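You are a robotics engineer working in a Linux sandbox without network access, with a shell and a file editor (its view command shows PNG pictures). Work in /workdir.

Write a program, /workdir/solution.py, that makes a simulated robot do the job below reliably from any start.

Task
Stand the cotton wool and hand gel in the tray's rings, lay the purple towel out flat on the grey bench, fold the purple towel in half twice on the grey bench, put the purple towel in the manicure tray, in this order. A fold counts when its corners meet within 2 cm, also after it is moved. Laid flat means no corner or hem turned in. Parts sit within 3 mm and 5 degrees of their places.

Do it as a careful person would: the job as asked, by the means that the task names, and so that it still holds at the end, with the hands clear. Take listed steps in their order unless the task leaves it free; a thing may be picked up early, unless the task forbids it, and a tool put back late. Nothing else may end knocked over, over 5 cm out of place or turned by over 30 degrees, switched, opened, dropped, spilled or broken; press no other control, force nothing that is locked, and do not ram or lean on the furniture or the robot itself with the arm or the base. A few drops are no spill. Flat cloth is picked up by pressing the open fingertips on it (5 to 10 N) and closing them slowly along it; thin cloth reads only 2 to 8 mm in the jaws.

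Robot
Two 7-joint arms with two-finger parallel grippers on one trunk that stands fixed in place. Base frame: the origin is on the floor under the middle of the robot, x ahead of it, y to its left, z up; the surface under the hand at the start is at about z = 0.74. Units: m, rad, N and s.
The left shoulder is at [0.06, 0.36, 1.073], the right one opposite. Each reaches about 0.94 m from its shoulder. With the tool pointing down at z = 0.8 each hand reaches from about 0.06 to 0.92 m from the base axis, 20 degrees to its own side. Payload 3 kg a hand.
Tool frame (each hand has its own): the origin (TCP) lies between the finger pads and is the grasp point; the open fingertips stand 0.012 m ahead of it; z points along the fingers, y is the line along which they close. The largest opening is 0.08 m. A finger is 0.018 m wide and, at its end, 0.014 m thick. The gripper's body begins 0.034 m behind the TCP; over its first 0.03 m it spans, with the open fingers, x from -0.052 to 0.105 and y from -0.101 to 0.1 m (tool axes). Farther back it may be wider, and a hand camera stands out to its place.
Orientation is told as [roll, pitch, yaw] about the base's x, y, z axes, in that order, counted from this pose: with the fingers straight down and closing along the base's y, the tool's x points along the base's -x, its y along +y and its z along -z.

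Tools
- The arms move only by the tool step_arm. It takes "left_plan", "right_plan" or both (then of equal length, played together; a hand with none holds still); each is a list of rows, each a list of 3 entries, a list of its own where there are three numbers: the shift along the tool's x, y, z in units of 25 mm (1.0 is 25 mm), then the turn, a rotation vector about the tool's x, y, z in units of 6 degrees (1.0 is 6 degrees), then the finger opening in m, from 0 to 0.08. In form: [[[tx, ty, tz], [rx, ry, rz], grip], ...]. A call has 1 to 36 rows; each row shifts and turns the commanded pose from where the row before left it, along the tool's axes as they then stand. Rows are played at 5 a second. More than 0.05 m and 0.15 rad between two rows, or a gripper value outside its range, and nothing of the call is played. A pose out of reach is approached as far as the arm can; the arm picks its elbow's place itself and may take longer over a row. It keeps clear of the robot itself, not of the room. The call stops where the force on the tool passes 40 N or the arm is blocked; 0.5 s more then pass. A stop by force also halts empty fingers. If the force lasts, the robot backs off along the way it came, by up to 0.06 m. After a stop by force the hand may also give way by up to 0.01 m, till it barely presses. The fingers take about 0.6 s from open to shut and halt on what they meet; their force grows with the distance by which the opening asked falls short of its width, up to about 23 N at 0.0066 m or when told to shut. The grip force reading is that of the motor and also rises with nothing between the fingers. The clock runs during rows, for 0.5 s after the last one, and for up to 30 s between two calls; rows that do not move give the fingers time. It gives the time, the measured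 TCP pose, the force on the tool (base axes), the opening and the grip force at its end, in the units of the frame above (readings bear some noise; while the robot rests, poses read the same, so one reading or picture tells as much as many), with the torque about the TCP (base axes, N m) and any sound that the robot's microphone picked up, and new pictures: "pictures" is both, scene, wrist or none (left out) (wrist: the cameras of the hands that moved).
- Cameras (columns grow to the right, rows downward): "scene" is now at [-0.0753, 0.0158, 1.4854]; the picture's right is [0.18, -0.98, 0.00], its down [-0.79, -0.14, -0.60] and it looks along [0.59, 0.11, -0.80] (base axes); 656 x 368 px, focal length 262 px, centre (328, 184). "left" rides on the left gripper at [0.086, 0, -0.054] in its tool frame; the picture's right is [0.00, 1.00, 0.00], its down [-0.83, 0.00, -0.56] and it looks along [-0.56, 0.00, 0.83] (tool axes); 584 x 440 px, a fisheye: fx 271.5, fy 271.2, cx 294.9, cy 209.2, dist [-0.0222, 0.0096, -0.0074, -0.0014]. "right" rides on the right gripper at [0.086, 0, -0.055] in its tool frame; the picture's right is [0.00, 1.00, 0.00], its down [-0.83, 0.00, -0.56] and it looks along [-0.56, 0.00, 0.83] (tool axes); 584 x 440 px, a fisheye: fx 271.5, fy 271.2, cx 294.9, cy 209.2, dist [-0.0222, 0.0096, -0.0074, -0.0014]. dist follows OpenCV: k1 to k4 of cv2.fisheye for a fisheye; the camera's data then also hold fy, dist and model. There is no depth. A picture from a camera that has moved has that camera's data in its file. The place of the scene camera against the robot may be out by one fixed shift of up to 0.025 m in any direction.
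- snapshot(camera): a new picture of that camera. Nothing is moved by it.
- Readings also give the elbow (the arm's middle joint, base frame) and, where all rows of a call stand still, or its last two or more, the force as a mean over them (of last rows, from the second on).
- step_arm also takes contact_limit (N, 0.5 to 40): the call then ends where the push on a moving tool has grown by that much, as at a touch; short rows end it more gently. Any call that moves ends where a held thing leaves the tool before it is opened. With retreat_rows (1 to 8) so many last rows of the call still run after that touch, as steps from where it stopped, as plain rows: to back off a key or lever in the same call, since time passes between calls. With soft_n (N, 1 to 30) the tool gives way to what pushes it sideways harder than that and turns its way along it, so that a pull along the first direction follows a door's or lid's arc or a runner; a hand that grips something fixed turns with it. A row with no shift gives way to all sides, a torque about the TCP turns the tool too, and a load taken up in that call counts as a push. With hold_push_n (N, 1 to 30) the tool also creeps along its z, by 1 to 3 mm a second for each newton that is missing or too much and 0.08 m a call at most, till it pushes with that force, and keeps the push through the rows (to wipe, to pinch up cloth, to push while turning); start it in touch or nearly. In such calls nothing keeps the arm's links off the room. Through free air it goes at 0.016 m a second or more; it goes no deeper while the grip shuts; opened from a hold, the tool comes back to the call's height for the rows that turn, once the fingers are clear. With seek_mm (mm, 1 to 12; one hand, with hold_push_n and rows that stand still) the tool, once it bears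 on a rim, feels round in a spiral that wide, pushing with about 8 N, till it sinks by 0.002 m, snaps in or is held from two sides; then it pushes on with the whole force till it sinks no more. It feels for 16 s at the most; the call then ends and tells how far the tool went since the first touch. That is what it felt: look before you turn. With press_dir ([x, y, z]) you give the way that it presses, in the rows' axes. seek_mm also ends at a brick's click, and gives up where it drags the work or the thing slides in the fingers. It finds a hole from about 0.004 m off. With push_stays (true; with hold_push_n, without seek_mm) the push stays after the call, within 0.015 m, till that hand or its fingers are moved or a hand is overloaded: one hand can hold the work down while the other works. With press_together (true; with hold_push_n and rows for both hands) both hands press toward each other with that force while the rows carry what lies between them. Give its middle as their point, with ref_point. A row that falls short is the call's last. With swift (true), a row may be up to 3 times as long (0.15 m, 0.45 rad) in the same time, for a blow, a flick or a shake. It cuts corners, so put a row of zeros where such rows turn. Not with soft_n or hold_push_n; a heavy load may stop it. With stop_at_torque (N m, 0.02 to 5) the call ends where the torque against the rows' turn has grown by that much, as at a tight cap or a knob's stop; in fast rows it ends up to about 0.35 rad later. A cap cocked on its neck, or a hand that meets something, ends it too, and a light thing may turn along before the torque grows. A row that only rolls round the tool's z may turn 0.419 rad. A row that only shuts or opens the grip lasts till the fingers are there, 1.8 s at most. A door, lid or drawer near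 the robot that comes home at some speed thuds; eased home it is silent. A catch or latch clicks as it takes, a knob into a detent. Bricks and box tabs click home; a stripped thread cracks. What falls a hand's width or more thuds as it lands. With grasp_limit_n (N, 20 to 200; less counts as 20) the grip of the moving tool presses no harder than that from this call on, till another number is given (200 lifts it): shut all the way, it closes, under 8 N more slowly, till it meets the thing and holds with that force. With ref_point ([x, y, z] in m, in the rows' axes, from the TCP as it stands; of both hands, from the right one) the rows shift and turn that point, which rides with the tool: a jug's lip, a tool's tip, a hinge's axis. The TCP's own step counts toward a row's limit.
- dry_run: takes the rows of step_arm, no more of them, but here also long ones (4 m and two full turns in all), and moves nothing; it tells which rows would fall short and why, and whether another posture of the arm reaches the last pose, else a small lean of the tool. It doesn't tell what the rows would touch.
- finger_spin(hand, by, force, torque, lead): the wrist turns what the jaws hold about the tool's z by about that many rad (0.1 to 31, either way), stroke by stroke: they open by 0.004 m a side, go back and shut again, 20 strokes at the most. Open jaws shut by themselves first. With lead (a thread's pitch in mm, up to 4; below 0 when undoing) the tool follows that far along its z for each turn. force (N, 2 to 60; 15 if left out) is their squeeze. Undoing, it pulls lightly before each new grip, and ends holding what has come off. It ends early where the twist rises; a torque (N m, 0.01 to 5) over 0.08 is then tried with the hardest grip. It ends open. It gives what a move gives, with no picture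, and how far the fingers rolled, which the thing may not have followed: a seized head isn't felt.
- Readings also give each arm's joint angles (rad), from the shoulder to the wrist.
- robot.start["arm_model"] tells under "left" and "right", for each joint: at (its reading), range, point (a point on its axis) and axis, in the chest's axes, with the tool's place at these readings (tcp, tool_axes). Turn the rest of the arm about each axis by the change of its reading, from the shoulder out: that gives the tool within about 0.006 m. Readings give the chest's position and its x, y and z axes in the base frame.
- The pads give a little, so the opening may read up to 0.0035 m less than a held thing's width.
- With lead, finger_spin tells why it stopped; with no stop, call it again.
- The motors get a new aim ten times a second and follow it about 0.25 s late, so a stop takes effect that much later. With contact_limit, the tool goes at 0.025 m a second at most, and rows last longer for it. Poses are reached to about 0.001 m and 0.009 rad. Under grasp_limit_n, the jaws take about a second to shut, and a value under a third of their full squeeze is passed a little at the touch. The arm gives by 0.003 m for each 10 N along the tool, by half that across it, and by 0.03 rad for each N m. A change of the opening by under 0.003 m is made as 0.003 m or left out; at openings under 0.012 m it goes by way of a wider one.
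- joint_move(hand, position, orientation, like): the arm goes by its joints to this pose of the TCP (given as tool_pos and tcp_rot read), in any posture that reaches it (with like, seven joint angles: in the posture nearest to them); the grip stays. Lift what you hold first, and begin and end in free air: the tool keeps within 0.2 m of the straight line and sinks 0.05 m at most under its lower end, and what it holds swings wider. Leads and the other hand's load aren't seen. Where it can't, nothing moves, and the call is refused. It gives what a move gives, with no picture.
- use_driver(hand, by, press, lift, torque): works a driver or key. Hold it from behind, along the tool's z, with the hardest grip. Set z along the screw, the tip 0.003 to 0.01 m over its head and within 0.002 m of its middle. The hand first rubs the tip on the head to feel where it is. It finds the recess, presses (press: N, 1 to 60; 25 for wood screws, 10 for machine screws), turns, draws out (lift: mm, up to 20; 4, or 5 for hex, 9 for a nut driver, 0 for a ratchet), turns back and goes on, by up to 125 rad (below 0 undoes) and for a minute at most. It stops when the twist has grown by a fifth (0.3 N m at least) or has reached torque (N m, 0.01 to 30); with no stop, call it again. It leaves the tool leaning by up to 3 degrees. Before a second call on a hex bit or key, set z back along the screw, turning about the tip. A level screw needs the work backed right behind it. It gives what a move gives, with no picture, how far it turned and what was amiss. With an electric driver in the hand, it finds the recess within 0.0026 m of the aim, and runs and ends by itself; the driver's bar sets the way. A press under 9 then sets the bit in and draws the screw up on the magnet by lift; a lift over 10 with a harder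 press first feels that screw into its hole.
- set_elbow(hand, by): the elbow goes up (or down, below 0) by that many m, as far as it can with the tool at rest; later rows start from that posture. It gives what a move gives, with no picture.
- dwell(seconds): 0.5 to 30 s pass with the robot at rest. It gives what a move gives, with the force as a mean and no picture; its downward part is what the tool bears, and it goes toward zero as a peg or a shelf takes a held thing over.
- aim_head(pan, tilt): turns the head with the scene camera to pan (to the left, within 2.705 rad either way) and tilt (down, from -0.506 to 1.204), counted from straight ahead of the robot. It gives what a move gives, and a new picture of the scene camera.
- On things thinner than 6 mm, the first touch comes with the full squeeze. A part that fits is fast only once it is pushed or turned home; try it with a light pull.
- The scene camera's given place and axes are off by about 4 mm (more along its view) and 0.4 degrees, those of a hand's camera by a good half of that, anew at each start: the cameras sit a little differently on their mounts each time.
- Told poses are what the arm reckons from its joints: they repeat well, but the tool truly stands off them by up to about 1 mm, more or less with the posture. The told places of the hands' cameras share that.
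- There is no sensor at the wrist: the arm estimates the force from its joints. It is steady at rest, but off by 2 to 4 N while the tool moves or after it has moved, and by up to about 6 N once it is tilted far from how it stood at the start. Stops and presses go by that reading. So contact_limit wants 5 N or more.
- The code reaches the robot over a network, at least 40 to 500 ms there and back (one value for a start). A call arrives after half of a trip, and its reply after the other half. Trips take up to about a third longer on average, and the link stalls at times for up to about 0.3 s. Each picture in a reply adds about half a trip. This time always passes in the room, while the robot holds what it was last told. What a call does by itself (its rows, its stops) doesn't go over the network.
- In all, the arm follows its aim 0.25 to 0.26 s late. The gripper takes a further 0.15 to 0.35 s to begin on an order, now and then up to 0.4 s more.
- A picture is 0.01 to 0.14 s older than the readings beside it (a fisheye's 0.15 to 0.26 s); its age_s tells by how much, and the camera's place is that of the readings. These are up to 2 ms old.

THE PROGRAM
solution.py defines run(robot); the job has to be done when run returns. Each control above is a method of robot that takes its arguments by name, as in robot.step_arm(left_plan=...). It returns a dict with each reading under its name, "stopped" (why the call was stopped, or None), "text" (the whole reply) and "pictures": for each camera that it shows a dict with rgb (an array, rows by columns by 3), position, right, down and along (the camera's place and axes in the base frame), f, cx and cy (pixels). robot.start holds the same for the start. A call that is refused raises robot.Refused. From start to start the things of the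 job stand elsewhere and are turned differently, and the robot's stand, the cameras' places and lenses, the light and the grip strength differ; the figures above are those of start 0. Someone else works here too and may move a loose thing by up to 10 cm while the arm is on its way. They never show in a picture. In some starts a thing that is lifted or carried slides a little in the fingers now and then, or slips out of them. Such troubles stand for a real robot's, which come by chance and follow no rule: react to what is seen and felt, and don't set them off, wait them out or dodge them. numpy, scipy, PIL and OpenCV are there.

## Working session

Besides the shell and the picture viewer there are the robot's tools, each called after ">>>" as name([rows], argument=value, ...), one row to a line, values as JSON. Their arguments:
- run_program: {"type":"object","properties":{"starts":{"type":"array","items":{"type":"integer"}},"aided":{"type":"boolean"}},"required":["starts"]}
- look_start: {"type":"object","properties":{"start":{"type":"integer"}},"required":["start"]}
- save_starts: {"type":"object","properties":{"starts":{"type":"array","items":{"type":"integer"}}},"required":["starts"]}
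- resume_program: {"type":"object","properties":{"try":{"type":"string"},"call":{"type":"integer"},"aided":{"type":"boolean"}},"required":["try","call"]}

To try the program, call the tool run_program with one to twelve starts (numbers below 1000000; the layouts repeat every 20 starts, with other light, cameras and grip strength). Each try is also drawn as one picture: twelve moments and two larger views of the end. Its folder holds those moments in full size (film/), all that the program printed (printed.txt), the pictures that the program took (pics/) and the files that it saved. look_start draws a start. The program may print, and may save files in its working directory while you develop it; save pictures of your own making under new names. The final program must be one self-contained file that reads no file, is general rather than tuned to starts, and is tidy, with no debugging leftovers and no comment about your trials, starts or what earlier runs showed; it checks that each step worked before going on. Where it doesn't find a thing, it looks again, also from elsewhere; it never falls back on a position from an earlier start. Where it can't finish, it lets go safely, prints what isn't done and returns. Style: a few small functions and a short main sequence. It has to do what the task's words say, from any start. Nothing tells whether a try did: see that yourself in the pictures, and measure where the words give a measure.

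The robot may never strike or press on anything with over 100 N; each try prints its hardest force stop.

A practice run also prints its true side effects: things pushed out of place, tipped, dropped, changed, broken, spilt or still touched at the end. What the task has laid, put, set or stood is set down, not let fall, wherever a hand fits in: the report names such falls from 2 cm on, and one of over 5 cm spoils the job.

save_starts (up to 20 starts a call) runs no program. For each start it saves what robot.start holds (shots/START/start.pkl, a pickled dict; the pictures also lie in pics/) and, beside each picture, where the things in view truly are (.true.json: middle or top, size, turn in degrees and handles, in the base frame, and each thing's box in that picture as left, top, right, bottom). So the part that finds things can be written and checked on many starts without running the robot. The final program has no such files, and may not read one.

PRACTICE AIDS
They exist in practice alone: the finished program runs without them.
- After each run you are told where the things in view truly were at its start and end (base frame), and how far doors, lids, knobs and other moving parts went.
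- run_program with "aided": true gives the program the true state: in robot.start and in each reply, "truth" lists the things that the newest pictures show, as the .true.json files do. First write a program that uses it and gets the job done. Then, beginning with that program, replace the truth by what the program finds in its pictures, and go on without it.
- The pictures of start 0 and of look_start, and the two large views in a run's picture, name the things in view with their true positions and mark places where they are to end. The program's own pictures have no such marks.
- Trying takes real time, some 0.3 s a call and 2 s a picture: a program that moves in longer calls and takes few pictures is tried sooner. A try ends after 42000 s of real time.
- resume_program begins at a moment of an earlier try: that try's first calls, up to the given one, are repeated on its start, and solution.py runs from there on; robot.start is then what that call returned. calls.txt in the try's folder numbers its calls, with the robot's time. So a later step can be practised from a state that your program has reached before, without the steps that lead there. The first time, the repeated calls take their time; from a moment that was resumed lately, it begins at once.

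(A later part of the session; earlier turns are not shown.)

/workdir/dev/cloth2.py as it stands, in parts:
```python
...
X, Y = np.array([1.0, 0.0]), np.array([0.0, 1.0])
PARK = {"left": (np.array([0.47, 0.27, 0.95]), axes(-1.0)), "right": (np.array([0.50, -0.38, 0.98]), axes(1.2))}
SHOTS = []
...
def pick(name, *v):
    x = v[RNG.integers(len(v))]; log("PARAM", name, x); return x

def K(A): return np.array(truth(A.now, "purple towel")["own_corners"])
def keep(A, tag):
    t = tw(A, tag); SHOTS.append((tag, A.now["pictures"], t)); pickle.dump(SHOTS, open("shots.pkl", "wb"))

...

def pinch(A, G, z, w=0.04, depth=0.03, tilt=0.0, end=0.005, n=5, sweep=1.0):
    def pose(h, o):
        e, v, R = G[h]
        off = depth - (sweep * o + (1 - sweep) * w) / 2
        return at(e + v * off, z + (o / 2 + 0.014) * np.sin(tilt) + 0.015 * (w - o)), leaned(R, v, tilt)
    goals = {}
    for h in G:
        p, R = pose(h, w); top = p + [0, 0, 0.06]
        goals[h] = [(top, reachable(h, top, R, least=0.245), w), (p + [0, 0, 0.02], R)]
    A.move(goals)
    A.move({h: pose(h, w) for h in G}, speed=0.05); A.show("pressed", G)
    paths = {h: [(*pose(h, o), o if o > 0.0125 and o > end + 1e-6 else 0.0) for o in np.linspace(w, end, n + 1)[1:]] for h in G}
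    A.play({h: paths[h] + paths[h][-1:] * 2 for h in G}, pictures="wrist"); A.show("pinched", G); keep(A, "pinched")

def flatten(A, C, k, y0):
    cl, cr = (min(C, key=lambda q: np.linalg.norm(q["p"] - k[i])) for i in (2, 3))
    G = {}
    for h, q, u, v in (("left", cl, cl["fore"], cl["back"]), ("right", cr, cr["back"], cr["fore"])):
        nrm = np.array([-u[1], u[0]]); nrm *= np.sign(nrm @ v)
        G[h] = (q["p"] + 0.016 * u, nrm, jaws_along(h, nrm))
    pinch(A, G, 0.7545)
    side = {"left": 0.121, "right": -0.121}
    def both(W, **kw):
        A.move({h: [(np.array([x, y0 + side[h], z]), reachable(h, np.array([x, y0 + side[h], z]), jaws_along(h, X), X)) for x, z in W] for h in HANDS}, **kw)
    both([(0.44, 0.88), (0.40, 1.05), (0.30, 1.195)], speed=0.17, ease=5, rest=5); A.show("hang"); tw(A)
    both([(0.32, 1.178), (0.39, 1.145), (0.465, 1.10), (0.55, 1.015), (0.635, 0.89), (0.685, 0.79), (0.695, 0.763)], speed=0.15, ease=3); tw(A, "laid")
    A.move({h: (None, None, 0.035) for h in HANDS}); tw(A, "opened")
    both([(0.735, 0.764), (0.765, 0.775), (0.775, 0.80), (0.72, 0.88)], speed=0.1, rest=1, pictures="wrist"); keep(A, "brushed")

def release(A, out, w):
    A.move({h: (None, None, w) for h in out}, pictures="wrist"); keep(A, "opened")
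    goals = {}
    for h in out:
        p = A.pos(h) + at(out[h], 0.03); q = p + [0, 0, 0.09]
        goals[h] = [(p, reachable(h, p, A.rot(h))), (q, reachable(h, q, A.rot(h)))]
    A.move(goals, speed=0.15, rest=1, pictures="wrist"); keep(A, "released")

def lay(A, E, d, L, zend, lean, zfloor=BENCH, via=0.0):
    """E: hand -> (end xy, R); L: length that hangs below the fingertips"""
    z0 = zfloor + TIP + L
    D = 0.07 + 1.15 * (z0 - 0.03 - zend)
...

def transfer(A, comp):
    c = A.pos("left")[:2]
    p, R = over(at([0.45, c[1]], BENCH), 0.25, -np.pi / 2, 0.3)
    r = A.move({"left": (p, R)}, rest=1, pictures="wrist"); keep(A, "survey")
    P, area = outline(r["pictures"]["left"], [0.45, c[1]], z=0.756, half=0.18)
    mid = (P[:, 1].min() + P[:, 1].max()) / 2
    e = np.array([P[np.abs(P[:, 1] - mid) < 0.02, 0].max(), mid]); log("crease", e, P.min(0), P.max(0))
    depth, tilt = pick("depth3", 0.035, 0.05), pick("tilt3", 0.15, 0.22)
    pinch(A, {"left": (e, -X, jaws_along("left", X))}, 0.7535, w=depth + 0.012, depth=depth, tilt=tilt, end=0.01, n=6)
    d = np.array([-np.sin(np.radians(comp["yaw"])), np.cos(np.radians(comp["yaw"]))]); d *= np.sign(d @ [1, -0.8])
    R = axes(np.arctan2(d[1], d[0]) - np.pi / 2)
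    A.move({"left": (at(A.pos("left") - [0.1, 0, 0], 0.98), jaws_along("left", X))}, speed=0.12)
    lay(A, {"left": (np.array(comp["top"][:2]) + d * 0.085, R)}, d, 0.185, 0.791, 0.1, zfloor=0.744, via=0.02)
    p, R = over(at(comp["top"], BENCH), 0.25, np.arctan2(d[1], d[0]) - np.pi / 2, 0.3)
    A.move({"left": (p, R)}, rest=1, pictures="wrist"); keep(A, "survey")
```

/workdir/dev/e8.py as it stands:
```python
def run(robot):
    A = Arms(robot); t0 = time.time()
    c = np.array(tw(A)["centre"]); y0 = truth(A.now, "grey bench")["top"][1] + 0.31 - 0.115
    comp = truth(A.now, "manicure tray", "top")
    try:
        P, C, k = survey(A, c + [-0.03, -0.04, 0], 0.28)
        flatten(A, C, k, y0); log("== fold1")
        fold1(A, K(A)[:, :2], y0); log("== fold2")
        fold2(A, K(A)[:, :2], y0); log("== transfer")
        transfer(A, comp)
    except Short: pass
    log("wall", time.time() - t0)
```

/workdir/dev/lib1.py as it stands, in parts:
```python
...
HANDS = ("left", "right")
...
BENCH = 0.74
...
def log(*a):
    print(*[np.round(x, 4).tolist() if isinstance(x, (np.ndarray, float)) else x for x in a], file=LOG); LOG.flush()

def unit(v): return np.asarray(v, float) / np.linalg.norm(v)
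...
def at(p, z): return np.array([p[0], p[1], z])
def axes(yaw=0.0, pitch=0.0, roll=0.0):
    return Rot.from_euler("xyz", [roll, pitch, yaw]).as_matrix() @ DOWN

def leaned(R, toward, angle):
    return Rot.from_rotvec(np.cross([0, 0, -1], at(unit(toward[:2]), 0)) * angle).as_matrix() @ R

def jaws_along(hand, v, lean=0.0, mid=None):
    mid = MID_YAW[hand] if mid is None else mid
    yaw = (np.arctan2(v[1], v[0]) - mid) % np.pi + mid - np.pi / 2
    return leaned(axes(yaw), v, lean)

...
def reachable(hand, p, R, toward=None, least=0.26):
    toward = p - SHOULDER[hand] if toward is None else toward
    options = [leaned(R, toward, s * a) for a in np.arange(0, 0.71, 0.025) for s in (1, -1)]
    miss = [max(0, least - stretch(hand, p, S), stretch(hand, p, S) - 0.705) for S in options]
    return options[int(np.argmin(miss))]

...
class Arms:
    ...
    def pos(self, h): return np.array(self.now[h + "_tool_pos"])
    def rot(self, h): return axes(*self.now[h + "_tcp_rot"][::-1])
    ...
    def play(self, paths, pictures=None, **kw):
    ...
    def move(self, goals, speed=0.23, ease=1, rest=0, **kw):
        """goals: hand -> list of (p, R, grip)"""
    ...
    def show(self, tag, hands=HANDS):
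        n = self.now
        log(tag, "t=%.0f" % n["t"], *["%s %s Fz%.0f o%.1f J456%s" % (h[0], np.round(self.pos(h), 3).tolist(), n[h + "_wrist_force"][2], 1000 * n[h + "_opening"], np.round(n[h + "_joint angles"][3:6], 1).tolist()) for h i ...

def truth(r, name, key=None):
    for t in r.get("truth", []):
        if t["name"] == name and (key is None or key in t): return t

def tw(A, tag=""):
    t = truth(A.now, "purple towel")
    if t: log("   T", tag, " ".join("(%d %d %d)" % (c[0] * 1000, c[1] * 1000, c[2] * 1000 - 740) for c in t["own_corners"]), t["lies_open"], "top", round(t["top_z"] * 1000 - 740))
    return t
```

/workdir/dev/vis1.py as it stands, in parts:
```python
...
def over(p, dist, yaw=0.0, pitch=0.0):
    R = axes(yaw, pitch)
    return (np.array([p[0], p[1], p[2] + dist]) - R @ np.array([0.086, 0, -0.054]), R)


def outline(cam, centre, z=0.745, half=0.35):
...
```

```bash
cd /workdir
python3 - <<'E'
s=open('dev/cloth2.py').read()
a=s.index('def pinch'); 
s=s[:a]+'''def pinch(A, G, z, w=0.04, depth=0.03, tilt=0.0, end=0.005, n=5, sweep=1.0):
    def pose(h, o, k=0):
        e, v, R = G[h]
        off = depth - (sweep * o + (1 - sweep) * w) / 2
        return at(e + v * off + np.array([-v[1], v[0]]) * 0.0005 * (k % 2) * (1 - sweep), z + (o / 2 + 0.014) * np.sin(tilt)), leaned(R, v, tilt)
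    goals = {}
    for h in G:
        p, R = pose(h, w); top = p + [0, 0, 0.06]
        goals[h] = [(top, reachable(h, top, R, least=0.245), w), (p + [0, 0, 0.02], R)]
    A.move(goals)
    A.move({h: pose(h, w) for h in G}, speed=0.05); t = A.now["t"]; F = [round(A.now[h + "_wrist_force"][2]) for h in G]
    paths = {h: [(*pose(h, o, k + 1), o if o > 0.0125 and o > end + 1e-6 else 0.0) for k, o in enumerate(np.linspace(w, end, n + 1)[1:])] for h in G}
    A.play({h: paths[h] + paths[h][-1:] * 2 for h in G}, pictures="wrist"); keep(A, "pinched")
    log("S pinch F", F, "o", [round(A.now[h + "_opening"] * 1000, 1) for h in G], "dt %.1f" % (A.now["t"] - t))

def flatten(A, C, k, y0):
    cl, cr = (min(C, key=lambda q: np.linalg.norm(q["p"] - k[i])) for i in (2, 3))
    G = {}
    for h, q, u, v in (("left", cl, cl["fore"], cl["back"]), ("right", cr, cr["back"], cr["fore"])):
        nrm = np.array([-u[1], u[0]]); nrm *= np.sign(nrm @ v)
        G[h] = (q["p"] + 0.016 * u, nrm, jaws_along(h, nrm))
    pinch(A, G, 0.7545)
    side = {"left": 0.121, "right": -0.121}
    def both(W, **kw):
        A.move({h: [(np.array([x, y0 + side[h], z]), reachable(h, np.array([x, y0 + side[h], z]), jaws_along(h, X), X)) for x, z in W] for h in HANDS}, **kw)
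    both([(0.44, 0.88), (0.38, 1.05), (0.27, 1.195)], speed=0.17, ease=5, rest=5); A.show("hang"); tw(A)
    both([(0.285, 1.175), (0.345, 1.135), (0.43, 1.08), (0.52, 1.0), (0.61, 0.88), (0.675, 0.79), (0.70, 0.77), (0.725, 0.765)], speed=0.15, ease=3); tw(A, "laid")
    A.move({h: (None, None, 0.035) for h in HANDS}); tw(A, "opened")
    both([(0.76, 0.766), (0.775, 0.79), (0.72, 0.88)], speed=0.1, rest=1, pictures="wrist"); keep(A, "brushed")
    log("S flat", truth(A.now, "purple towel")["lies_open"], np.round(K(A)[:, 0] * 1000), np.round(K(A)[:, 2] * 1000 - 740))

def release(A, out, w):
    A.move({h: (None, None, w) for h in out}); tw(A, "opened")
    goals = {}
    for h in out:
        p = A.pos(h) + [0, 0, 0.03]; q = p + [0, 0, 0.09]
        goals[h] = [(p, reachable(h, p, A.rot(h))), (q, reachable(h, q, out[h]))]
    A.move(goals, speed=0.15, rest=1, pictures="wrist"); keep(A, "released")

def rel(A, d, tag):
    k = (K(A) - K(A)[0]) * 1000
    log("S", tag, "along", np.round(k[:, :2] @ d).astype(int).tolist(), "across", np.round(k[:, :2] @ [-d[1], d[0]]).astype(int).tolist(), "z", np.round(K(A)[:, 2] * 1000 - 740).astype(int).tolist(), "top", round(truth(A.now, "purple towel")["top_z"] * 1000 - 740))

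def lay(A, E, d, z0, zend, lean, floor=0.765, via=0.0):
    """E: hand -> (end xy, R); z0: TCP height at which the cloth touches"""
    D = 0.07 + 1.15 * (z0 - 0.03 - zend)
    def tilt(z): return max([0.0] + [a for a in np.arange(0, lean + 1e-6, 0.02) if z + 0.034 * np.cos(a) - 0.1 * np.sin(a) > floor])
    A.move({h: [(at(A.pos(h), z0 + 0.025 + via), R), (at(e - d * (D + 0.02), z0 + 0.025 + via), leaned(R, -d, lean))] for h, (e, R) in E.items()}, speed=0.15, ease=3, rest=4, pictures="both"); A.show("hang", E); keep(A, "hang"); rel(A, d, "hang")
    W = [(D - 0.03, z0 - 0.012)] + list(zip(np.linspace(D - 0.07, 0, 5), np.linspace(z0 - 0.03, zend, 5)))
    A.move({h: [(at(e - d * s, z), leaned(R, -d, tilt(z))) for s, z in W] for h, (e, R) in E.items()}, speed=0.12, ease=2, pictures="both"); A.show("down", E); keep(A, "down")
    release(A, {h: E[h][1] for h in E}, 0.06); rel(A, d, "laid")

def fold1(A, k, y0):
    near = sorted(k, key=lambda p: p[0])[:2]; far = sorted(k, key=lambda p: p[0])[2:]
    a, b = np.mean(near, 0), np.mean(far, 0)
    u = unit(b - a); v = np.array([-u[1], u[0]])
    w, inset, lean, bias = pick("w1", 0.04, 0.05), pick("inset", 0.018, 0.035), pick("lean1", 0, 0.5), 0.004
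    P = {"left": a + inset * u - bias * v, "right": b - inset * u - bias * v}
    G = {h: (P[h], v, jaws_along(h, v, mid=m)) for h, m in zip(HANDS, (0, np.pi))}
    A.move({"left": [([P["left"][0] + 0.05, y0 + 0.16, 0.90], axes(-0.5)), (at(P["left"], 0.88), G["left"][2])], "right": [([P["right"][0], y0 - 0.12, 0.90], axes(2.4)), (at(P["right"], 0.88), G["right"][2])]})
    pinch(A, G, 0.7545, w=w, depth=w / 2, sweep=0, n=int(w / 0.008))
    m, half = (P["left"] + P["right"]) / 2, np.linalg.norm(P["left"] - P["right"]) / 2
    E = {h: (np.array([0.52 + s * half, y0 + 0.06]), axes(np.pi * (s > 0))) for h, s in (("left", -1), ("right", 1))}
    lay(A, E, Y, 0.88, 0.772, lean)

def fold2(A, k, y0):
    near = sorted(k, key=lambda p: p[0])[:2]; far = sorted(k, key=lambda p: p[0])[2:]
    a, b = np.mean(near, 0), np.mean(far, 0)
    u = unit(b - a); v = np.array([-u[1], u[0]])
    w, across, lean, bias = pick("w2", 0.055, 0.07), pick("across", 0.045, 0.068), pick("lean2", 0.4, 0.8), 0.006
    p = (a + b) / 2 + v * across - bias * u
    G = {"right": (p, u, jaws_along("right", u))}
    A.move({"right": [(None,), (at(p, 0.88), G["right"][2])], "left": [([0.42, y0 + 0.2, 0.95], axes(-0.5)), PARK["left"]]})
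    pinch(A, G, 0.759, w=w, depth=w / 2, sweep=0, n=int(w / 0.008))
    lay(A, {"right": (np.array([0.54, y0 + 0.04]), jaws_along("right", X))}, X, 0.947, 0.785, lean, floor=0.755)
    return lean

def transfer(A, comp, lean):
    c = A.pos("right")[:2]
    p, R = over(at([0.45, c[1]], BENCH), 0.25, -np.pi / 2, 0.3)
    r = A.move({"left": [(None,), (p, R)], "right": [PARK["right"], PARK["right"]]}, rest=1, pictures="wrist"); keep(A, "survey")
    P, area = outline(r["pictures"]["left"], [0.45, c[1]], z=0.756, half=0.18)
    mid = (P[:, 1].min() + P[:, 1].max()) / 2
    e = np.array([P[np.abs(P[:, 1] - mid) < 0.02, 0].max(), mid]); log("crease", e, P.min(0), P.max(0))
    depth, tilt = 0.05, 0.22
    pinch(A, {"left": (e, -X, jaws_along("left", X))}, 0.7535, w=depth + 0.012, depth=depth, tilt=tilt, end=0.01, n=6)
    d = np.array([-np.sin(np.radians(comp["yaw"])), np.cos(np.radians(comp["yaw"]))]); d *= np.sign(d @ [1, -0.8])
    R = axes(np.arctan2(d[1], d[0]) - np.pi / 2)
    A.move({"left": (at(A.pos("left") - [0.1, 0, 0], 0.98), jaws_along("left", X))}, speed=0.12)
    lay(A, {"left": (np.array(comp["top"][:2]) + d * 0.085, R)}, d, 0.94, 0.789, lean, floor=0.768, via=0.015)
    p, R = over(at(comp["top"], BENCH), 0.25, np.arctan2(d[1], d[0]) - np.pi / 2, 0.3)
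    A.move({"left": (p, R)}, rest=1, pictures="wrist"); keep(A, "survey")
'''
s=s.replace('np.array([0.50, -0.38, 0.98])','np.array([0.48, -0.48, 1.0])').replace('log("PARAM", name, x)','log("S", name, x)')
open('dev/cloth2.py','w').write(s)
s=open('dev/e8.py').read()
s=s.replace('fold2(A, K(A)','lean = fold2(A, K(A)').replace('transfer(A, comp)','transfer(A, comp, lean)')
open('dev/e8.py','w').write(s)
E
cat > dev/S.sh <<'E'
for r in runs/$1*; do echo "#${r#runs/}"; grep -e '^S ' -e ^SHORT -e ^STOP -e '^==' $r/log.txt | cut -c1-260 | sed 's/^S //; s/, /,/g' | tr '\n' '|' | sed 's/== /\n/g'; echo; grep -A8 Traceback $r/printed.txt | tail -n 4; done
E
cat dev/lib1.py dev/vis1.py dev/cloth2.py dev/e8.py > solution.py; python3 -c "import ast;ast.parse(open('solution.py').read())"
```

```text
(no output)
```

>>> run_program(starts=[100,102,103,105,108,111,114,117], aided=true)

```text
start 100: the program ran to its end; ended at 97 s after 34 calls; force stops 0; side effects: none; picture: runs/013_start100/film.png
truly, at the start (base frame, m): manicure tray middle [0.489, 0.246, 0.75], turned -5.0 degrees; cotton wool jar middle [0.528, 0.495, 0.774], turned -118.0 degrees; hand gel bottle middle [0.429, 0.487, 0.784], turned -101.0 degrees; purple towel middle [0.497, -0.038, 0.761], its own corners [[0.565, -0.018, 0.743], [0.523, 0.059, 0.743], [0.428, 0.069, 0.744], [0.375, -0.159, 0.754]], 31% lying open; grey bench top [0.647, -0.31, 0.74], turned 90.0 degrees; manicure tray top [0.532, 0.242, 0.744], turned 175.0 degrees; yellow powder jar middle [0.611, -0.39, 0.761], turned -90.0 degrees; green lacquer bottle middle [0.676, -0.39, 0.774], turned -90.0 degrees; black powder jar middle [0.546, -0.39, 0.761], turned -90.0 degrees; red lacquer bottle middle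 [0.741, -0.39, 0.774], turned -90.0 degrees; beige powder jar middle [0.611, -0.455, 0.761], turned -90.0 degrees; orange lacquer bottle middle [0.676, -0.455, 0.774], turned -90.0 degrees; purple powder jar middle [0.546, -0.455, 0.761], turned -90.0 degrees; blue lacquer bottle middle [0.741, -0.455, 0.774], turned -90.0 degrees; stepped side middle [0.639, -0.519, 0.801], turned -90.0 degrees; slotted block middle [0.639, -0.545, 0.748], turned -90.0 degrees
truly, at the end (base frame, m): manicure tray middle [0.489, 0.246, 0.75], turned -5.0 degrees; cotton wool jar middle [0.528, 0.495, 0.774], turned -118.0 degrees; hand gel bottle middle [0.429, 0.487, 0.784], turned -101.0 degrees; purple towel middle [0.524, 0.259, 0.763], its own corners [[0.505, 0.267, 0.75], [0.532, 0.257, 0.746], [0.574, 0.34, 0.754], [0.509, 0.29, 0.764]], 28% lying open; grey bench top [0.647, -0.31, 0.74], turned 90.0 degrees; manicure tray top [0.532, 0.242, 0.744], turned 175.0 degrees; purple powder jar middle [0.546, -0.455, 0.761], turned -90.0 degrees; black powder jar middle [0.546, -0.39, 0.761], turned -90.0 degrees; beige powder jar middle [0.611, -0.455, 0.761], turned -90.0 degrees; stepped side middle [0.639, -0.519, 0.801], turned -90.0 degrees; yellow powder jar middle [0.611, -0.39, 0.761], turned -90.0 degrees; stepped side middle [0.639, -0.571, 0.801], turned -90.0 degrees; slotted block middle [0.639, -0.545, 0.748], turned -90.0 degrees; orange lacquer bottle middle [0.676, -0.455, 0.774], turned -90.0 degrees; silver glitter pot middle [0.551, -0.665, 0.753], turned -90.0 degrees; green lacquer bottle middle [0.676, -0.39, 0.774], turned -90.0 degrees

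start 102: the program ran to its end; ended at 109 s after 34 calls; force stops 0; side effects: none; picture: runs/013_start102/film.png
truly, at the start (base frame, m): manicure tray middle [0.559, 0.149, 0.75], turned -6.0 degrees; cotton wool jar middle [0.524, 0.377, 0.774], turned -89.0 degrees; hand gel bottle middle [0.403, 0.398, 0.784], turned -96.0 degrees; purple towel middle [0.475, -0.217, 0.762], its own corners [[0.537, -0.193, 0.743], [0.488, -0.112, 0.743], [0.378, -0.127, 0.752], [0.401, -0.388, 0.753]], 33% lying open; grey bench top [0.647, -0.41, 0.74], turned 90.0 degrees; manicure tray top [0.602, 0.144, 0.744], turned 174.0 degrees; black powder jar middle [0.546, -0.49, 0.761], turned -90.0 degrees; yellow powder jar middle [0.611, -0.49, 0.761], turned -90.0 degrees; green lacquer bottle middle [0.676, -0.49, 0.774], turned -90.0 degrees; purple powder jar middle [0.546, -0.555, 0.761], turned -90.0 degrees; beige powder jar middle [0.611, -0.555, 0.761], turned -90.0 degrees; red lacquer bottle middle [0.741, -0.49, 0.774], turned -90.0 degrees
truly, at the end (base frame, m): manicure tray middle [0.559, 0.149, 0.75], turned -6.0 degrees; cotton wool jar middle [0.524, 0.377, 0.774], turned -89.0 degrees; hand gel bottle middle [0.403, 0.398, 0.784], turned -96.0 degrees; purple towel middle [0.604, 0.132, 0.756], its own corners [[0.538, 0.226, 0.761], [0.571, 0.232, 0.765], [0.572, 0.258, 0.747], [0.589, 0.212, 0.746]], 29% lying open; grey bench top [0.647, -0.41, 0.74], turned 90.0 degrees; manicure tray top [0.602, 0.144, 0.744], turned 174.0 degrees; black powder jar middle [0.546, -0.49, 0.761], turned -90.0 degrees; purple powder jar middle [0.546, -0.555, 0.761], turned -90.0 degrees; yellow powder jar middle [0.611, -0.49,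 0.761], turned -90.0 degrees; beige powder jar middle [0.611, -0.555, 0.761], turned -90.0 degrees; green lacquer bottle middle [0.676, -0.49, 0.774], turned -90.0 degrees; stepped side middle [0.639, -0.619, 0.801], turned -90.0 degrees; orange lacquer bottle middle [0.676, -0.555, 0.774], turned -90.0 degrees; stepped side middle [0.639, -0.671, 0.801], turned -90.0 degrees; slotted block middle [0.639, -0.645, 0.748], turned -90.0 degrees; red lacquer bottle middle [0.741, -0.49, 0.774], turned -90.0 degrees

start 103: the program ran to its end; ended at 95 s after 34 calls; force stops 0; side effects: none; picture: runs/013_start103/film.png
truly, at the start (base frame, m): manicure tray middle [0.504, 0.308, 0.75], turned -96.0 degrees; cotton wool jar middle [0.5, 0.557, 0.774], turned -74.0 degrees; hand gel bottle middle [0.411, 0.505, 0.784], turned -104.0 degrees; purple towel middle [0.499, -0.025, 0.761], its own corners [[0.56, 0.004, 0.743], [0.517, 0.081, 0.743], [0.413, 0.075, 0.745], [0.415, -0.188, 0.753]], 33% lying open; grey bench top [0.647, -0.26, 0.74], turned 90.0 degrees; manicure tray top [0.5, 0.265, 0.744], turned 84.0 degrees; black powder jar middle [0.546, -0.34, 0.761], turned -90.0 degrees; yellow powder jar middle [0.611, -0.34, 0.761], turned -90.0 degrees; green lacquer bottle middle [0.676, -0.34, 0.774], turned -90.0 degrees; purple powder jar middle [0.546, -0.405, 0.761], turned -90.0 degrees; beige powder jar middle [0.611, -0.405, 0.761], turned -90.0 degrees; red lacquer bottle middle [0.741, -0.34, 0.774], turned -90.0 degrees; orange lacquer bottle middle [0.676, -0.405, 0.774], turned -90.0 degrees; blue lacquer bottle middle [0.741, -0.405, 0.774], turned -90.0 degrees; stepped side middle [0.639, -0.469, 0.801], turned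 -90.0 degrees
truly, at the end (base frame, m): manicure tray middle [0.504, 0.308, 0.75], turned -96.0 degrees; cotton wool jar middle [0.5, 0.557, 0.774], turned -74.0 degrees; hand gel bottle middle [0.411, 0.505, 0.784], turned -104.0 degrees; purple towel middle [0.546, 0.266, 0.756], its own corners [[0.46, 0.187, 0.752], [0.432, 0.23, 0.759], [0.433, 0.211, 0.753], [0.427, 0.217, 0.747]], 27% lying open; grey bench top [0.647, -0.26, 0.74], turned 90.0 degrees; manicure tray top [0.5, 0.265, 0.744], turned 84.0 degrees; purple powder jar middle [0.546, -0.405, 0.761], turned -90.0 degrees; stepped side middle [0.639, -0.469, 0.801], turned -90.0 degrees; stepped side middle [0.639, -0.521, 0.801], turned -90.0 degrees; beige powder jar middle [0.611, -0.405, 0.761], turned -90.0 degrees; black powder jar middle [0.546, -0.34, 0.761], turned -90.0 degrees; silver glitter pot middle [0.551, -0.615, 0.753], turned -90.0 degrees; slotted block middle [0.639, -0.495, 0.748], turned -90.0 degrees; yellow powder jar middle [0.611, -0.34, 0.761], turned -90.0 degrees; orange lacquer bottle middle [0.676, -0.405, 0.774], turned -90.0 degrees; gold glitter pot middle [0.551, -0.685, 0.753], turned -90.0 degrees

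start 105: the program ran to its end; ended at 115 s after 34 calls; force stops 0; side effects: none; picture: runs/013_start105/film.png
truly, at the start (base frame, m): manicure tray middle [0.454, 0.253, 0.75], turned -174.0 degrees; cotton wool jar middle [0.509, 0.51, 0.774], turned -90.0 degrees; hand gel bottle middle [0.419, 0.483, 0.784], turned -100.0 degrees; purple towel middle [0.456, -0.128, 0.76], its own corners [[0.514, -0.091, 0.743], [0.459, -0.02, 0.743], [0.356, -0.043, 0.744], [0.396, -0.303, 0.752]], 34% lying open; grey bench top [0.647, -0.31, 0.74], turned 90.0 degrees; manicure tray top [0.41, 0.248, 0.744], turned 6.0 degrees; yellow powder jar middle [0.611, -0.39, 0.761], turned -90.0 degrees; black powder jar middle [0.546, -0.39, 0.761], turned -90.0 degrees; green lacquer bottle middle [0.676, -0.39, 0.774], turned -90.0 degrees; red lacquer bottle middle [0.741, -0.39, 0.774], turned -90.0 degrees; beige powder jar middle [0.611, -0.455, 0.761], turned -90.0 degrees; purple powder jar middle [0.546, -0.455, 0.761], turned -90.0 degrees; orange lacquer bottle middle [0.676, -0.455, 0.774], turned -90.0 degrees; blue lacquer bottle middle [0.741, -0.455, 0.774], turned -90.0 degrees; stepped side middle [0.639, -0.519, 0.801], turned -90.0 degrees; stepped side middle [0.639, -0.571, 0.801], turned -90.0 degrees
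truly, at the end (base frame, m): manicure tray middle [0.454, 0.253, 0.75], turned -174.0 degrees; cotton wool jar middle [0.509, 0.51, 0.774], turned -90.0 degrees; hand gel bottle middle [0.419, 0.483, 0.784], turned -100.0 degrees; purple towel middle [0.418, 0.243, 0.756], its own corners [[0.331, 0.328, 0.759], [0.36, 0.346, 0.759], [0.349, 0.344, 0.753], [0.36, 0.356, 0.747]], 27% lying open; grey bench top [0.647, -0.31, 0.74], turned 90.0 degrees; manicure tray top [0.41, 0.248, 0.744], turned 6.0 degrees; purple powder jar middle [0.546, -0.455, 0.761], turned -90.0 degrees; black powder jar middle [0.546, -0.39, 0.761], turned -90.0 degrees; beige powder jar middle [0.611, -0.455, 0.761], turned -90.0 degrees; stepped side middle [0.639, -0.519, 0.801], turned -90.0 degrees; yellow powder jar middle [0.611, -0.39, 0.761], turned -90.0 degrees; stepped side middle [0.639, -0.571, 0.801], turned -90.0 degrees; slotted block middle [0.639, -0.545, 0.748], turned -90.0 degrees; orange lacquer bottle middle [0.676, -0.455, 0.774], turned -90.0 degrees; silver glitter pot middle [0.551, -0.665, 0.753], turned -90.0 degrees; green lacquer bottle middle [0.676, -0.39, 0.774], turned -90.0 degrees

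start 108: the program ran to its end; ended at 95 s after 34 calls; force stops 0; side effects: none; picture: runs/013_start108/film.png
truly, at the start (base frame, m): manicure tray middle [0.497, 0.242, 0.75], turned -81.0 degrees; cotton wool jar middle [0.497, 0.507, 0.774], turned -90.0 degrees; hand gel bottle middle [0.431, 0.454, 0.784], turned -81.0 degrees; purple towel middle [0.455, -0.073, 0.763], its own corners [[0.521, -0.055, 0.743], [0.478, 0.027, 0.743], [0.355, 0.022, 0.745], [0.354, -0.227, 0.753]], 34% lying open; grey bench top [0.647, -0.31, 0.74], turned 90.0 degrees; manicure tray top [0.504, 0.199, 0.744], turned 99.0 degrees; yellow powder jar middle [0.611, -0.39, 0.761], turned -90.0 degrees; black powder jar middle [0.546, -0.39, 0.761], turned -90.0 degrees; green lacquer bottle middle [0.676, -0.39, 0.774], turned -90.0 degrees; red lacquer bottle middle [0.741, -0.39, 0.774], turned -90.0 degrees; beige powder jar middle [0.611, -0.455, 0.761], turned -90.0 degrees; purple powder jar middle [0.546, -0.455, 0.761], turned -90.0 degrees; orange lacquer bottle middle [0.676, -0.455, 0.774], turned -90.0 degrees; blue lacquer bottle middle [0.741, -0.455, 0.774], turned -90.0 degrees
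truly, at the end (base frame, m): manicure tray middle [0.497, 0.242, 0.75], turned -81.0 degrees; cotton wool jar middle [0.497, 0.507, 0.774], turned -90.0 degrees; hand gel bottle middle [0.431, 0.454, 0.784], turned -81.0 degrees; purple towel middle [0.504, 0.203, 0.756], its own corners [[0.432, 0.114, 0.758], [0.394, 0.152, 0.757], [0.41, 0.116, 0.751], [0.4, 0.129, 0.747]], 27% lying open; grey bench top [0.647, -0.31, 0.74], turned 90.0 degrees; manicure tray top [0.504, 0.199, 0.744], turned 99.0 degrees; purple powder jar middle [0.546, -0.455, 0.761], turned -90.0 degrees; black powder jar middle [0.546, -0.39, 0.761], turned -90.0 degrees; beige powder jar middle [0.611, -0.455, 0.761], turned -90.0 degrees; stepped side middle [0.639, -0.519, 0.801], turned -90.0 degrees; yellow powder jar middle [0.611, -0.39, 0.761], turned -90.0 degrees; stepped side middle [0.639, -0.571, 0.801], turned -90.0 degrees; slotted block middle [0.639, -0.545, 0.748], turned -90.0 degrees; orange lacquer bottle middle [0.676, -0.455, 0.774], turned -90.0 degrees; silver glitter pot middle [0.551, -0.665, 0.753], turned -90.0 degrees; green lacquer bottle middle [0.676, -0.39, 0.774], turned -90.0 degrees

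start 111: the program ran to its end; ended at 93 s after 34 calls; force stops 0; side effects: none; picture: runs/013_start111/film.png
truly, at the start (base frame, m): manicure tray middle [0.438, 0.243, 0.75], turned -88.0 degrees; cotton wool jar middle [0.527, 0.471, 0.774], turned -106.0 degrees; hand gel bottle middle [0.409, 0.493, 0.784], turned -85.0 degrees; purple towel middle [0.459, -0.07, 0.764], its own corners [[0.51, -0.03, 0.743], [0.436, 0.026, 0.743], [0.338, -0.01, 0.744], [0.409, -0.241, 0.754]], 32% lying open; grey bench top [0.647, -0.31, 0.74], turned 90.0 degrees; manicure tray top [0.439, 0.2, 0.744], turned 92.0 degrees; green lacquer bottle middle [0.676, -0.39, 0.774], turned -90.0 degrees; yellow powder jar middle [0.611, -0.39, 0.761], turned -90.0 degrees; red lacquer bottle middle [0.741, -0.39, 0.774], turned -90.0 degrees; black powder jar middle [0.546, -0.39, 0.761], turned -90.0 degrees; orange lacquer bottle middle [0.676, -0.455, 0.774], turned -90.0 degrees; beige powder jar middle [0.611, -0.455, 0.761], turned -90.0 degrees; blue lacquer bottle middle [0.741, -0.455, 0.774], turned -90.0 degrees; purple powder jar middle [0.546, -0.455, 0.761], turned -90.0 degrees; stepped side middle [0.639, -0.519, 0.801], turned -90.0 degrees
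truly, at the end (base frame, m): manicure tray middle [0.438, 0.243, 0.75], turned -88.0 degrees; cotton wool jar middle [0.527, 0.471, 0.774], turned -106.0 degrees; hand gel bottle middle [0.409, 0.493, 0.784], turned -85.0 degrees; purple towel middle [0.45, 0.201, 0.756], its own corners [[0.365, 0.12, 0.758], [0.332, 0.17, 0.756], [0.34, 0.13, 0.747], [0.359, 0.139, 0.747]], 28% lying open; grey bench top [0.647, -0.31, 0.74], turned 90.0 degrees; manicure tray top [0.439, 0.2, 0.744], turned 92.0 degrees; purple powder jar middle [0.546, -0.455, 0.761], turned -90.0 degrees; black powder jar middle [0.546, -0.39, 0.761], turned -90.0 degrees; beige powder jar middle [0.611, -0.455, 0.761], turned -90.0 degrees; stepped side middle [0.639, -0.519, 0.801], turned -90.0 degrees; yellow powder jar middle [0.611, -0.39, 0.761], turned -90.0 degrees; stepped side middle [0.639, -0.571, 0.801], turned -90.0 degrees; slotted block middle [0.639, -0.545, 0.748], turned -90.0 degrees; orange lacquer bottle middle [0.676, -0.455, 0.774], turned -90.0 degrees; silver glitter pot middle [0.551, -0.665, 0.753], turned -90.0 degrees; green lacquer bottle middle [0.676, -0.39, 0.774], turned -90.0 degrees

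start 114: the program ran to its end; ended at 90 s after 34 calls; force stops 0; side effects: none; picture: runs/013_start114/film.png
truly, at the start (base frame, m): manicure tray middle [0.492, 0.364, 0.75], turned -87.0 degrees; cotton wool jar middle [0.52, 0.597, 0.774], turned -116.0 degrees; hand gel bottle middle [0.422, 0.597, 0.784], turned -74.0 degrees; purple towel middle [0.518, 0.023, 0.762], its own corners [[0.58, 0.051, 0.743], [0.525, 0.125, 0.743], [0.426, 0.116, 0.744], [0.433, -0.142, 0.753]], 35% lying open; grey bench top [0.647, -0.21, 0.74], turned 90.0 degrees; manicure tray top [0.494, 0.321, 0.744], turned 93.0 degrees; black powder jar middle [0.546, -0.29, 0.761], turned -90.0 degrees; yellow powder jar middle [0.611, -0.29, 0.761], turned -90.0 degrees; green lacquer bottle middle [0.676, -0.29, 0.774], turned -90.0 degrees; red lacquer bottle middle [0.741, -0.29, 0.774], turned -90.0 degrees; purple powder jar middle [0.546, -0.355, 0.761], turned -90.0 degrees; beige powder jar middle [0.611, -0.355, 0.761], turned -90.0 degrees; orange lacquer bottle middle [0.676, -0.355, 0.774], turned -90.0 degrees
truly, at the end (base frame, m): manicure tray middle [0.492, 0.364, 0.75], turned -87.0 degrees; cotton wool jar middle [0.52, 0.597, 0.774], turned -116.0 degrees; hand gel bottle middle [0.422, 0.597, 0.784], turned -74.0 degrees; purple towel middle [0.507, 0.33, 0.756], its own corners [[0.424, 0.248, 0.748], [0.412, 0.282, 0.759], [0.384, 0.273, 0.747], [0.399, 0.26, 0.748]], 29% lying open; grey bench top [0.647, -0.21, 0.74], turned 90.0 degrees; manicure tray top [0.494, 0.321, 0.744], turned 93.0 degrees; silver glitter pot middle [0.551, -0.565, 0.753], turned -90.0 degrees; purple powder jar middle [0.546, -0.355,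 0.761], turned -90.0 degrees; stepped side middle [0.639, -0.471, 0.801], turned -90.0 degrees; stepped side middle [0.639, -0.419, 0.801], turned -90.0 degrees; gold glitter pot middle [0.551, -0.635, 0.753], turned -90.0 degrees; beige powder jar middle [0.611, -0.355, 0.761], turned -90.0 degrees; slotted block middle [0.639, -0.445, 0.748], turned -90.0 degrees; black powder jar middle [0.546, -0.29, 0.761], turned -90.0 degrees; orange lacquer bottle middle [0.676, -0.355, 0.774], turned -90.0 degrees; yellow powder jar middle [0.611, -0.29, 0.761], turned -90.0 degrees

start 117: the program ran to its end; ended at 90 s after 34 calls; force stops 0; side effects: none; picture: runs/013_start117/film.png
truly, at the start (base frame, m): manicure tray middle [0.476, 0.2, 0.75], turned 90.0 degrees; cotton wool jar middle [0.506, 0.421, 0.774], turned -83.0 degrees; hand gel bottle middle [0.409, 0.426, 0.784], turned -74.0 degrees; purple towel middle [0.472, -0.139, 0.763], its own corners [[0.535, -0.122, 0.743], [0.491, -0.036, 0.743], [0.377, -0.043, 0.744], [0.372, -0.295, 0.753]], 34% lying open; grey bench top [0.647, -0.36, 0.74], turned 90.0 degrees; manicure tray top [0.477, 0.244, 0.744], turned -90.0 degrees; black powder jar middle [0.546, -0.44, 0.761], turned -90.0 degrees; yellow powder jar middle [0.611, -0.44, 0.761], turned -90.0 degrees; green lacquer bottle middle [0.676, -0.44, 0.774], turned -90.0 degrees; red lacquer bottle middle [0.741, -0.44, 0.774], turned -90.0 degrees; purple powder jar middle [0.546, -0.505, 0.761], turned -90.0 degrees; beige powder jar middle [0.611, -0.505, 0.761], turned -90.0 degrees; orange lacquer bottle middle [0.676, -0.505, 0.774], turned -90.0 degrees; blue lacquer bottle middle [0.741, -0.505, 0.774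], turned -90.0 degrees; stepped side middle [0.639, -0.569, 0.801], turned -90.0 degrees
truly, at the end (base frame, m): manicure tray middle [0.476, 0.2, 0.75], turned 90.0 degrees; cotton wool jar middle [0.506, 0.421, 0.774], turned -83.0 degrees; hand gel bottle middle [0.409, 0.426, 0.784], turned -74.0 degrees; purple towel middle [0.488, 0.243, 0.756], its own corners [[0.409, 0.157, 0.759], [0.376, 0.211, 0.758], [0.384, 0.167, 0.752], [0.379, 0.175, 0.748]], 28% lying open; grey bench top [0.647, -0.36, 0.74], turned 90.0 degrees; manicure tray top [0.477, 0.244, 0.744], turned -90.0 degrees; purple powder jar middle [0.546, -0.505, 0.761], turned -90.0 degrees; black powder jar middle [0.546, -0.44, 0.761], turned -90.0 degrees; beige powder jar middle [0.611, -0.505, 0.761], turned -90.0 degrees; yellow powder jar middle [0.611, -0.44, 0.761], turned -90.0 degrees; stepped side middle [0.639, -0.569, 0.801], turned -90.0 degrees; orange lacquer bottle middle [0.676, -0.505, 0.774], turned -90.0 degrees; green lacquer bottle middle [0.676, -0.44, 0.774], turned -90.0 degrees; stepped side middle [0.639, -0.621, 0.801], turned -90.0 degrees; slotted block middle [0.639, -0.595, 0.748], turned -90.0 degrees; silver glitter pot middle [0.551, -0.715, 0.753], turned -90.0 degrees
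```

```bash
cd /workdir; sh dev/S.sh 013
```

```text
#013_start100
pinch F [4,5] o [3.0,4.2] dt 2.0|flat 1.0 [327.0,306.0,741.0,759.0] [4.0,3.0,3.0,13.0]|
fold1|w1 0.04|inset 0.035|lean1 0|pinch F [5,6] o [0.3,3.3] dt 7.9|STOP stopped in row 3 (left hand): the held thing left the tool; the commanded pose is now the measured one|hang along [0,274,262,52] across [0,11,-424,-432] z [4,3,3,10] top 69|laid along [0,276,180,104] across [0,-14,-438,-418] z [3,3,3,13] top 36|
fold2|w2 0.07|across 0.068|lean2 0.4|pinch F [0] o [0.0] dt 3.6|hang along [0,14,438,418] across [0,276,180,104] z [3,3,3,13] top 36|laid along [0,14,438,418] across [0,276,180,104] z [3,3,3,13] top 36|
transfer|pinch F [9] o [8.4] dt 2.9|hang along [0,10,-70,-47] across [0,37,84,23] z [23,7,44,83] top 244|laid along [0,8,-79,-23] across [0,28,62,2] z [10,6,14,24] top 77|
#013_start102
pinch F [4,6] o [3.9,4.3] dt 2.3|flat 1.0 [323.0,327.0,762.0,759.0] [5.0,4.0,3.0,12.0]|
fold1|w1 0.04|inset 0.018|lean1 0|pinch F [4,3] o [3.9,3.1] dt 3.6|hang along [0,8,-11,-33] across [0,-7,-439,-434] z [36,28,26,27] top 158|laid along [0,-2,5,-10] across [0,-6,-438,-435] z [11,3,7,15] top 21|
fold2|w2 0.07|across 0.068|lean2 0.4|pinch F [3] o [11.3] dt 4.9|hang along [0,9,35,30] across [0,13,10,-7] z [30,22,3,11] top 238|laid along [0,-3,-32,-5] across [0,16,23,1] z [21,14,3,3] top 41|
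transfer|pinch F [0] o [10.5] dt 2.9|hang along [0,21,44,71] across [0,34,40,54] z [83,63,24,7] top 260|laid along [0,-9,-35,9] across [0,32,30,52] z [21,25,7,6] top 36|
#013_start103
pinch F [4,3] o [4.2,4.2] dt 2.0|flat 1.0 [320.0,323.0,757.0,754.0] [5.0,4.0,3.0,13.0]|
fold1|w1 0.04|inset 0.018|lean1 0|pinch F [4,7] o [4.4,7.2] dt 7.2|hang along [0,9,14,-15] across [0,-1,-434,-433] z [24,24,24,27] top 161|laid along [0,8,7,-2] across [0,1,-435,-434] z [11,3,3,16] top 20|
fold2|w2 0.07|across 0.045|lean2 0.8|pinch F [4] o [9.7] dt 4.5|hang along [0,-7,3,25] across [0,36,33,23] z [52,16,12,17] top 237|laid along [0,-29,-24,-14] across [0,32,30,15] z [6,12,7,4] top 39|
transfer|pinch F [1] o [9.5] dt 2.7|hang along [0,1,21,36] across [0,44,27,34] z [98,55,53,39] top 260|laid along [0,-32,-29,-36] across [0,40,21,26] z [12,19,13,7] top 40|
#013_start105
pinch F [6,9] o [3.9,4.4] dt 2.1|flat 1.0 [320.0,324.0,757.0,754.0] [5.0,4.0,3.0,14.0]|
fold1|w1 0.05|inset 0.035|lean1 0.5|pinch F [4,2] o [4.2,3.9] dt 13.7|hang along [0,10,19,-15] across [0,-5,-430,-432] z [29,25,28,32] top 165|laid along [0,9,5,-5] across [0,-2,-437,-434] z [10,3,3,15] top 36|
fold2|w2 0.07|across 0.045|lean2 0.8|STOP stopped in row 7 (right hand): the held thing left the tool; the commanded pose is now the measured one|pinch F [3] o [11.2] dt 5.4|hang along [0,1,6,28] across [0,24,24,20] z [50,30,26,28] top 242|laid along [0,-7,-5,5] across [0,20,20,14] z [20,13,8,3] top 36|
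transfer|pinch F [0] o [9.6] dt 2.3|hang along [0,3,13,27] across [0,32,22,30] z [69,47,41,20] top 256|laid along [0,-15,-14,-25] across [0,31,20,32] z [19,19,13,7] top 39|
#013_start108
pinch F [5,5] o [4.4,6.1] dt 2.1|flat 1.0 [321.0,326.0,760.0,755.0] [5.0,3.0,3.0,13.0]|
fold1|w1 0.05|inset 0.035|lean1 0.5|pinch F [8,1] o [4.1,4.1] dt 5.5|hang along [0,10,10,-10] across [0,-3,-432,-433] z [31,29,30,32] top 166|laid along [0,9,13,3] across [0,0,-435,-433] z [11,3,4,15] top 35|
fold2|w2 0.055|across 0.045|lean2 0.8|pinch F [4] o [9.5] dt 4.9|hang along [0,-5,13,33] across [0,31,21,5] z [50,16,13,24] top 240|laid along [0,-28,-23,-1] across [0,34,20,1] z [14,10,3,3] top 41|
transfer|pinch F [2] o [8.8] dt 2.2|hang along [0,-5,15,32] across [0,42,7,21] z [77,39,36,26] top 251|laid along [0,-32,-21,-29] across [0,43,5,20] z [18,17,11,7] top 44|
#013_start111
pinch F [7,6] o [4.6,5.3] dt 2.0|flat 1.0 [323.0,324.0,760.0,761.0] [5.0,4.0,3.0,4.0]|
fold1|w1 0.05|inset 0.035|lean1 0|pinch F [5,8] o [4.4,4.2] dt 5.5|hang along [0,9,11,-20] across [0,-3,-435,-433] z [28,28,26,30] top 165|laid along [0,8,10,2] across [0,-1,-436,-435] z [12,3,3,10] top 44|
fold2|w2 0.055|across 0.068|lean2 0.8|pinch F [3] o [10.5] dt 3.7|hang along [0,-5,8,22] across [0,38,37,34] z [41,7,4,5] top 233|laid along [0,-26,-21,-6] across [0,37,34,27] z [3,9,3,5] top 39|
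transfer|pinch F [2] o [13.0] dt 2.3|hang along [0,-8,23,27] across [0,48,13,24] z [74,38,39,19] top 252|laid along [0,-31,-25,-5] across [0,51,11,19] z [18,16,7,7] top 41|
#013_start114
pinch F [4,6] o [6.5,2.9] dt 2.0|flat 1.0 [302.0,335.0,764.0,733.0] [3.0,4.0,3.0,7.0]|
fold1|w1 0.04|inset 0.018|lean1 0|pinch F [7,4] o [3.9,4.4] dt 3.8|hang along [0,7,2,-25] across [0,-4,-433,-432] z [26,26,24,27] top 162|laid along [0,11,8,-2] across [0,-3,-439,-437] z [9,3,7,11] top 30|
fold2|w2 0.055|across 0.068|lean2 0.4|pinch F [4] o [8.8] dt 4.2|hang along [0,2,23,22] across [0,27,28,15] z [39,23,3,10] top 237|laid along [0,-10,-37,-10] across [0,29,38,19] z [12,14,3,3] top 38|
transfer|pinch F [-1] o [10.7] dt 2.2|hang along [0,-1,17,24] across [0,36,33,16] z [81,62,28,30] top 259|laid along [0,-10,-39,-24] across [0,35,27,13] z [8,19,7,8] top 41|
#013_start117
pinch F [4,5] o [4.2,4.2] dt 2.0|flat 0.99 [323.0,319.0,752.0,756.0] [5.0,4.0,3.0,12.0]|
fold1|w1 0.05|inset 0.035|lean1 0|pinch F [4,6] o [4.5,4.2] dt 4.0|hang along [0,20,9,-12] across [0,-2,-433,-433] z [29,29,28,26] top 165|laid along [0,10,18,-1] across [0,3,-433,-434] z [12,3,5,9] top 35|
fold2|w2 0.055|across 0.045|lean2 0.8|pinch F [5] o [10.2] dt 3.7|hang along [0,-1,6,22] across [0,39,41,28] z [48,13,11,10] top 235|laid along [0,-26,-23,-17] across [0,36,38,23] z [3,13,8,6] top 39|
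transfer|pinch F [0] o [12.3] dt 2.7|hang along [0,-10,21,25] across [0,49,10,19] z [88,50,53,21] top 254|laid along [0,-33,-25,-30] across [0,54,10,18] z [19,18,12,8] top 41|
```

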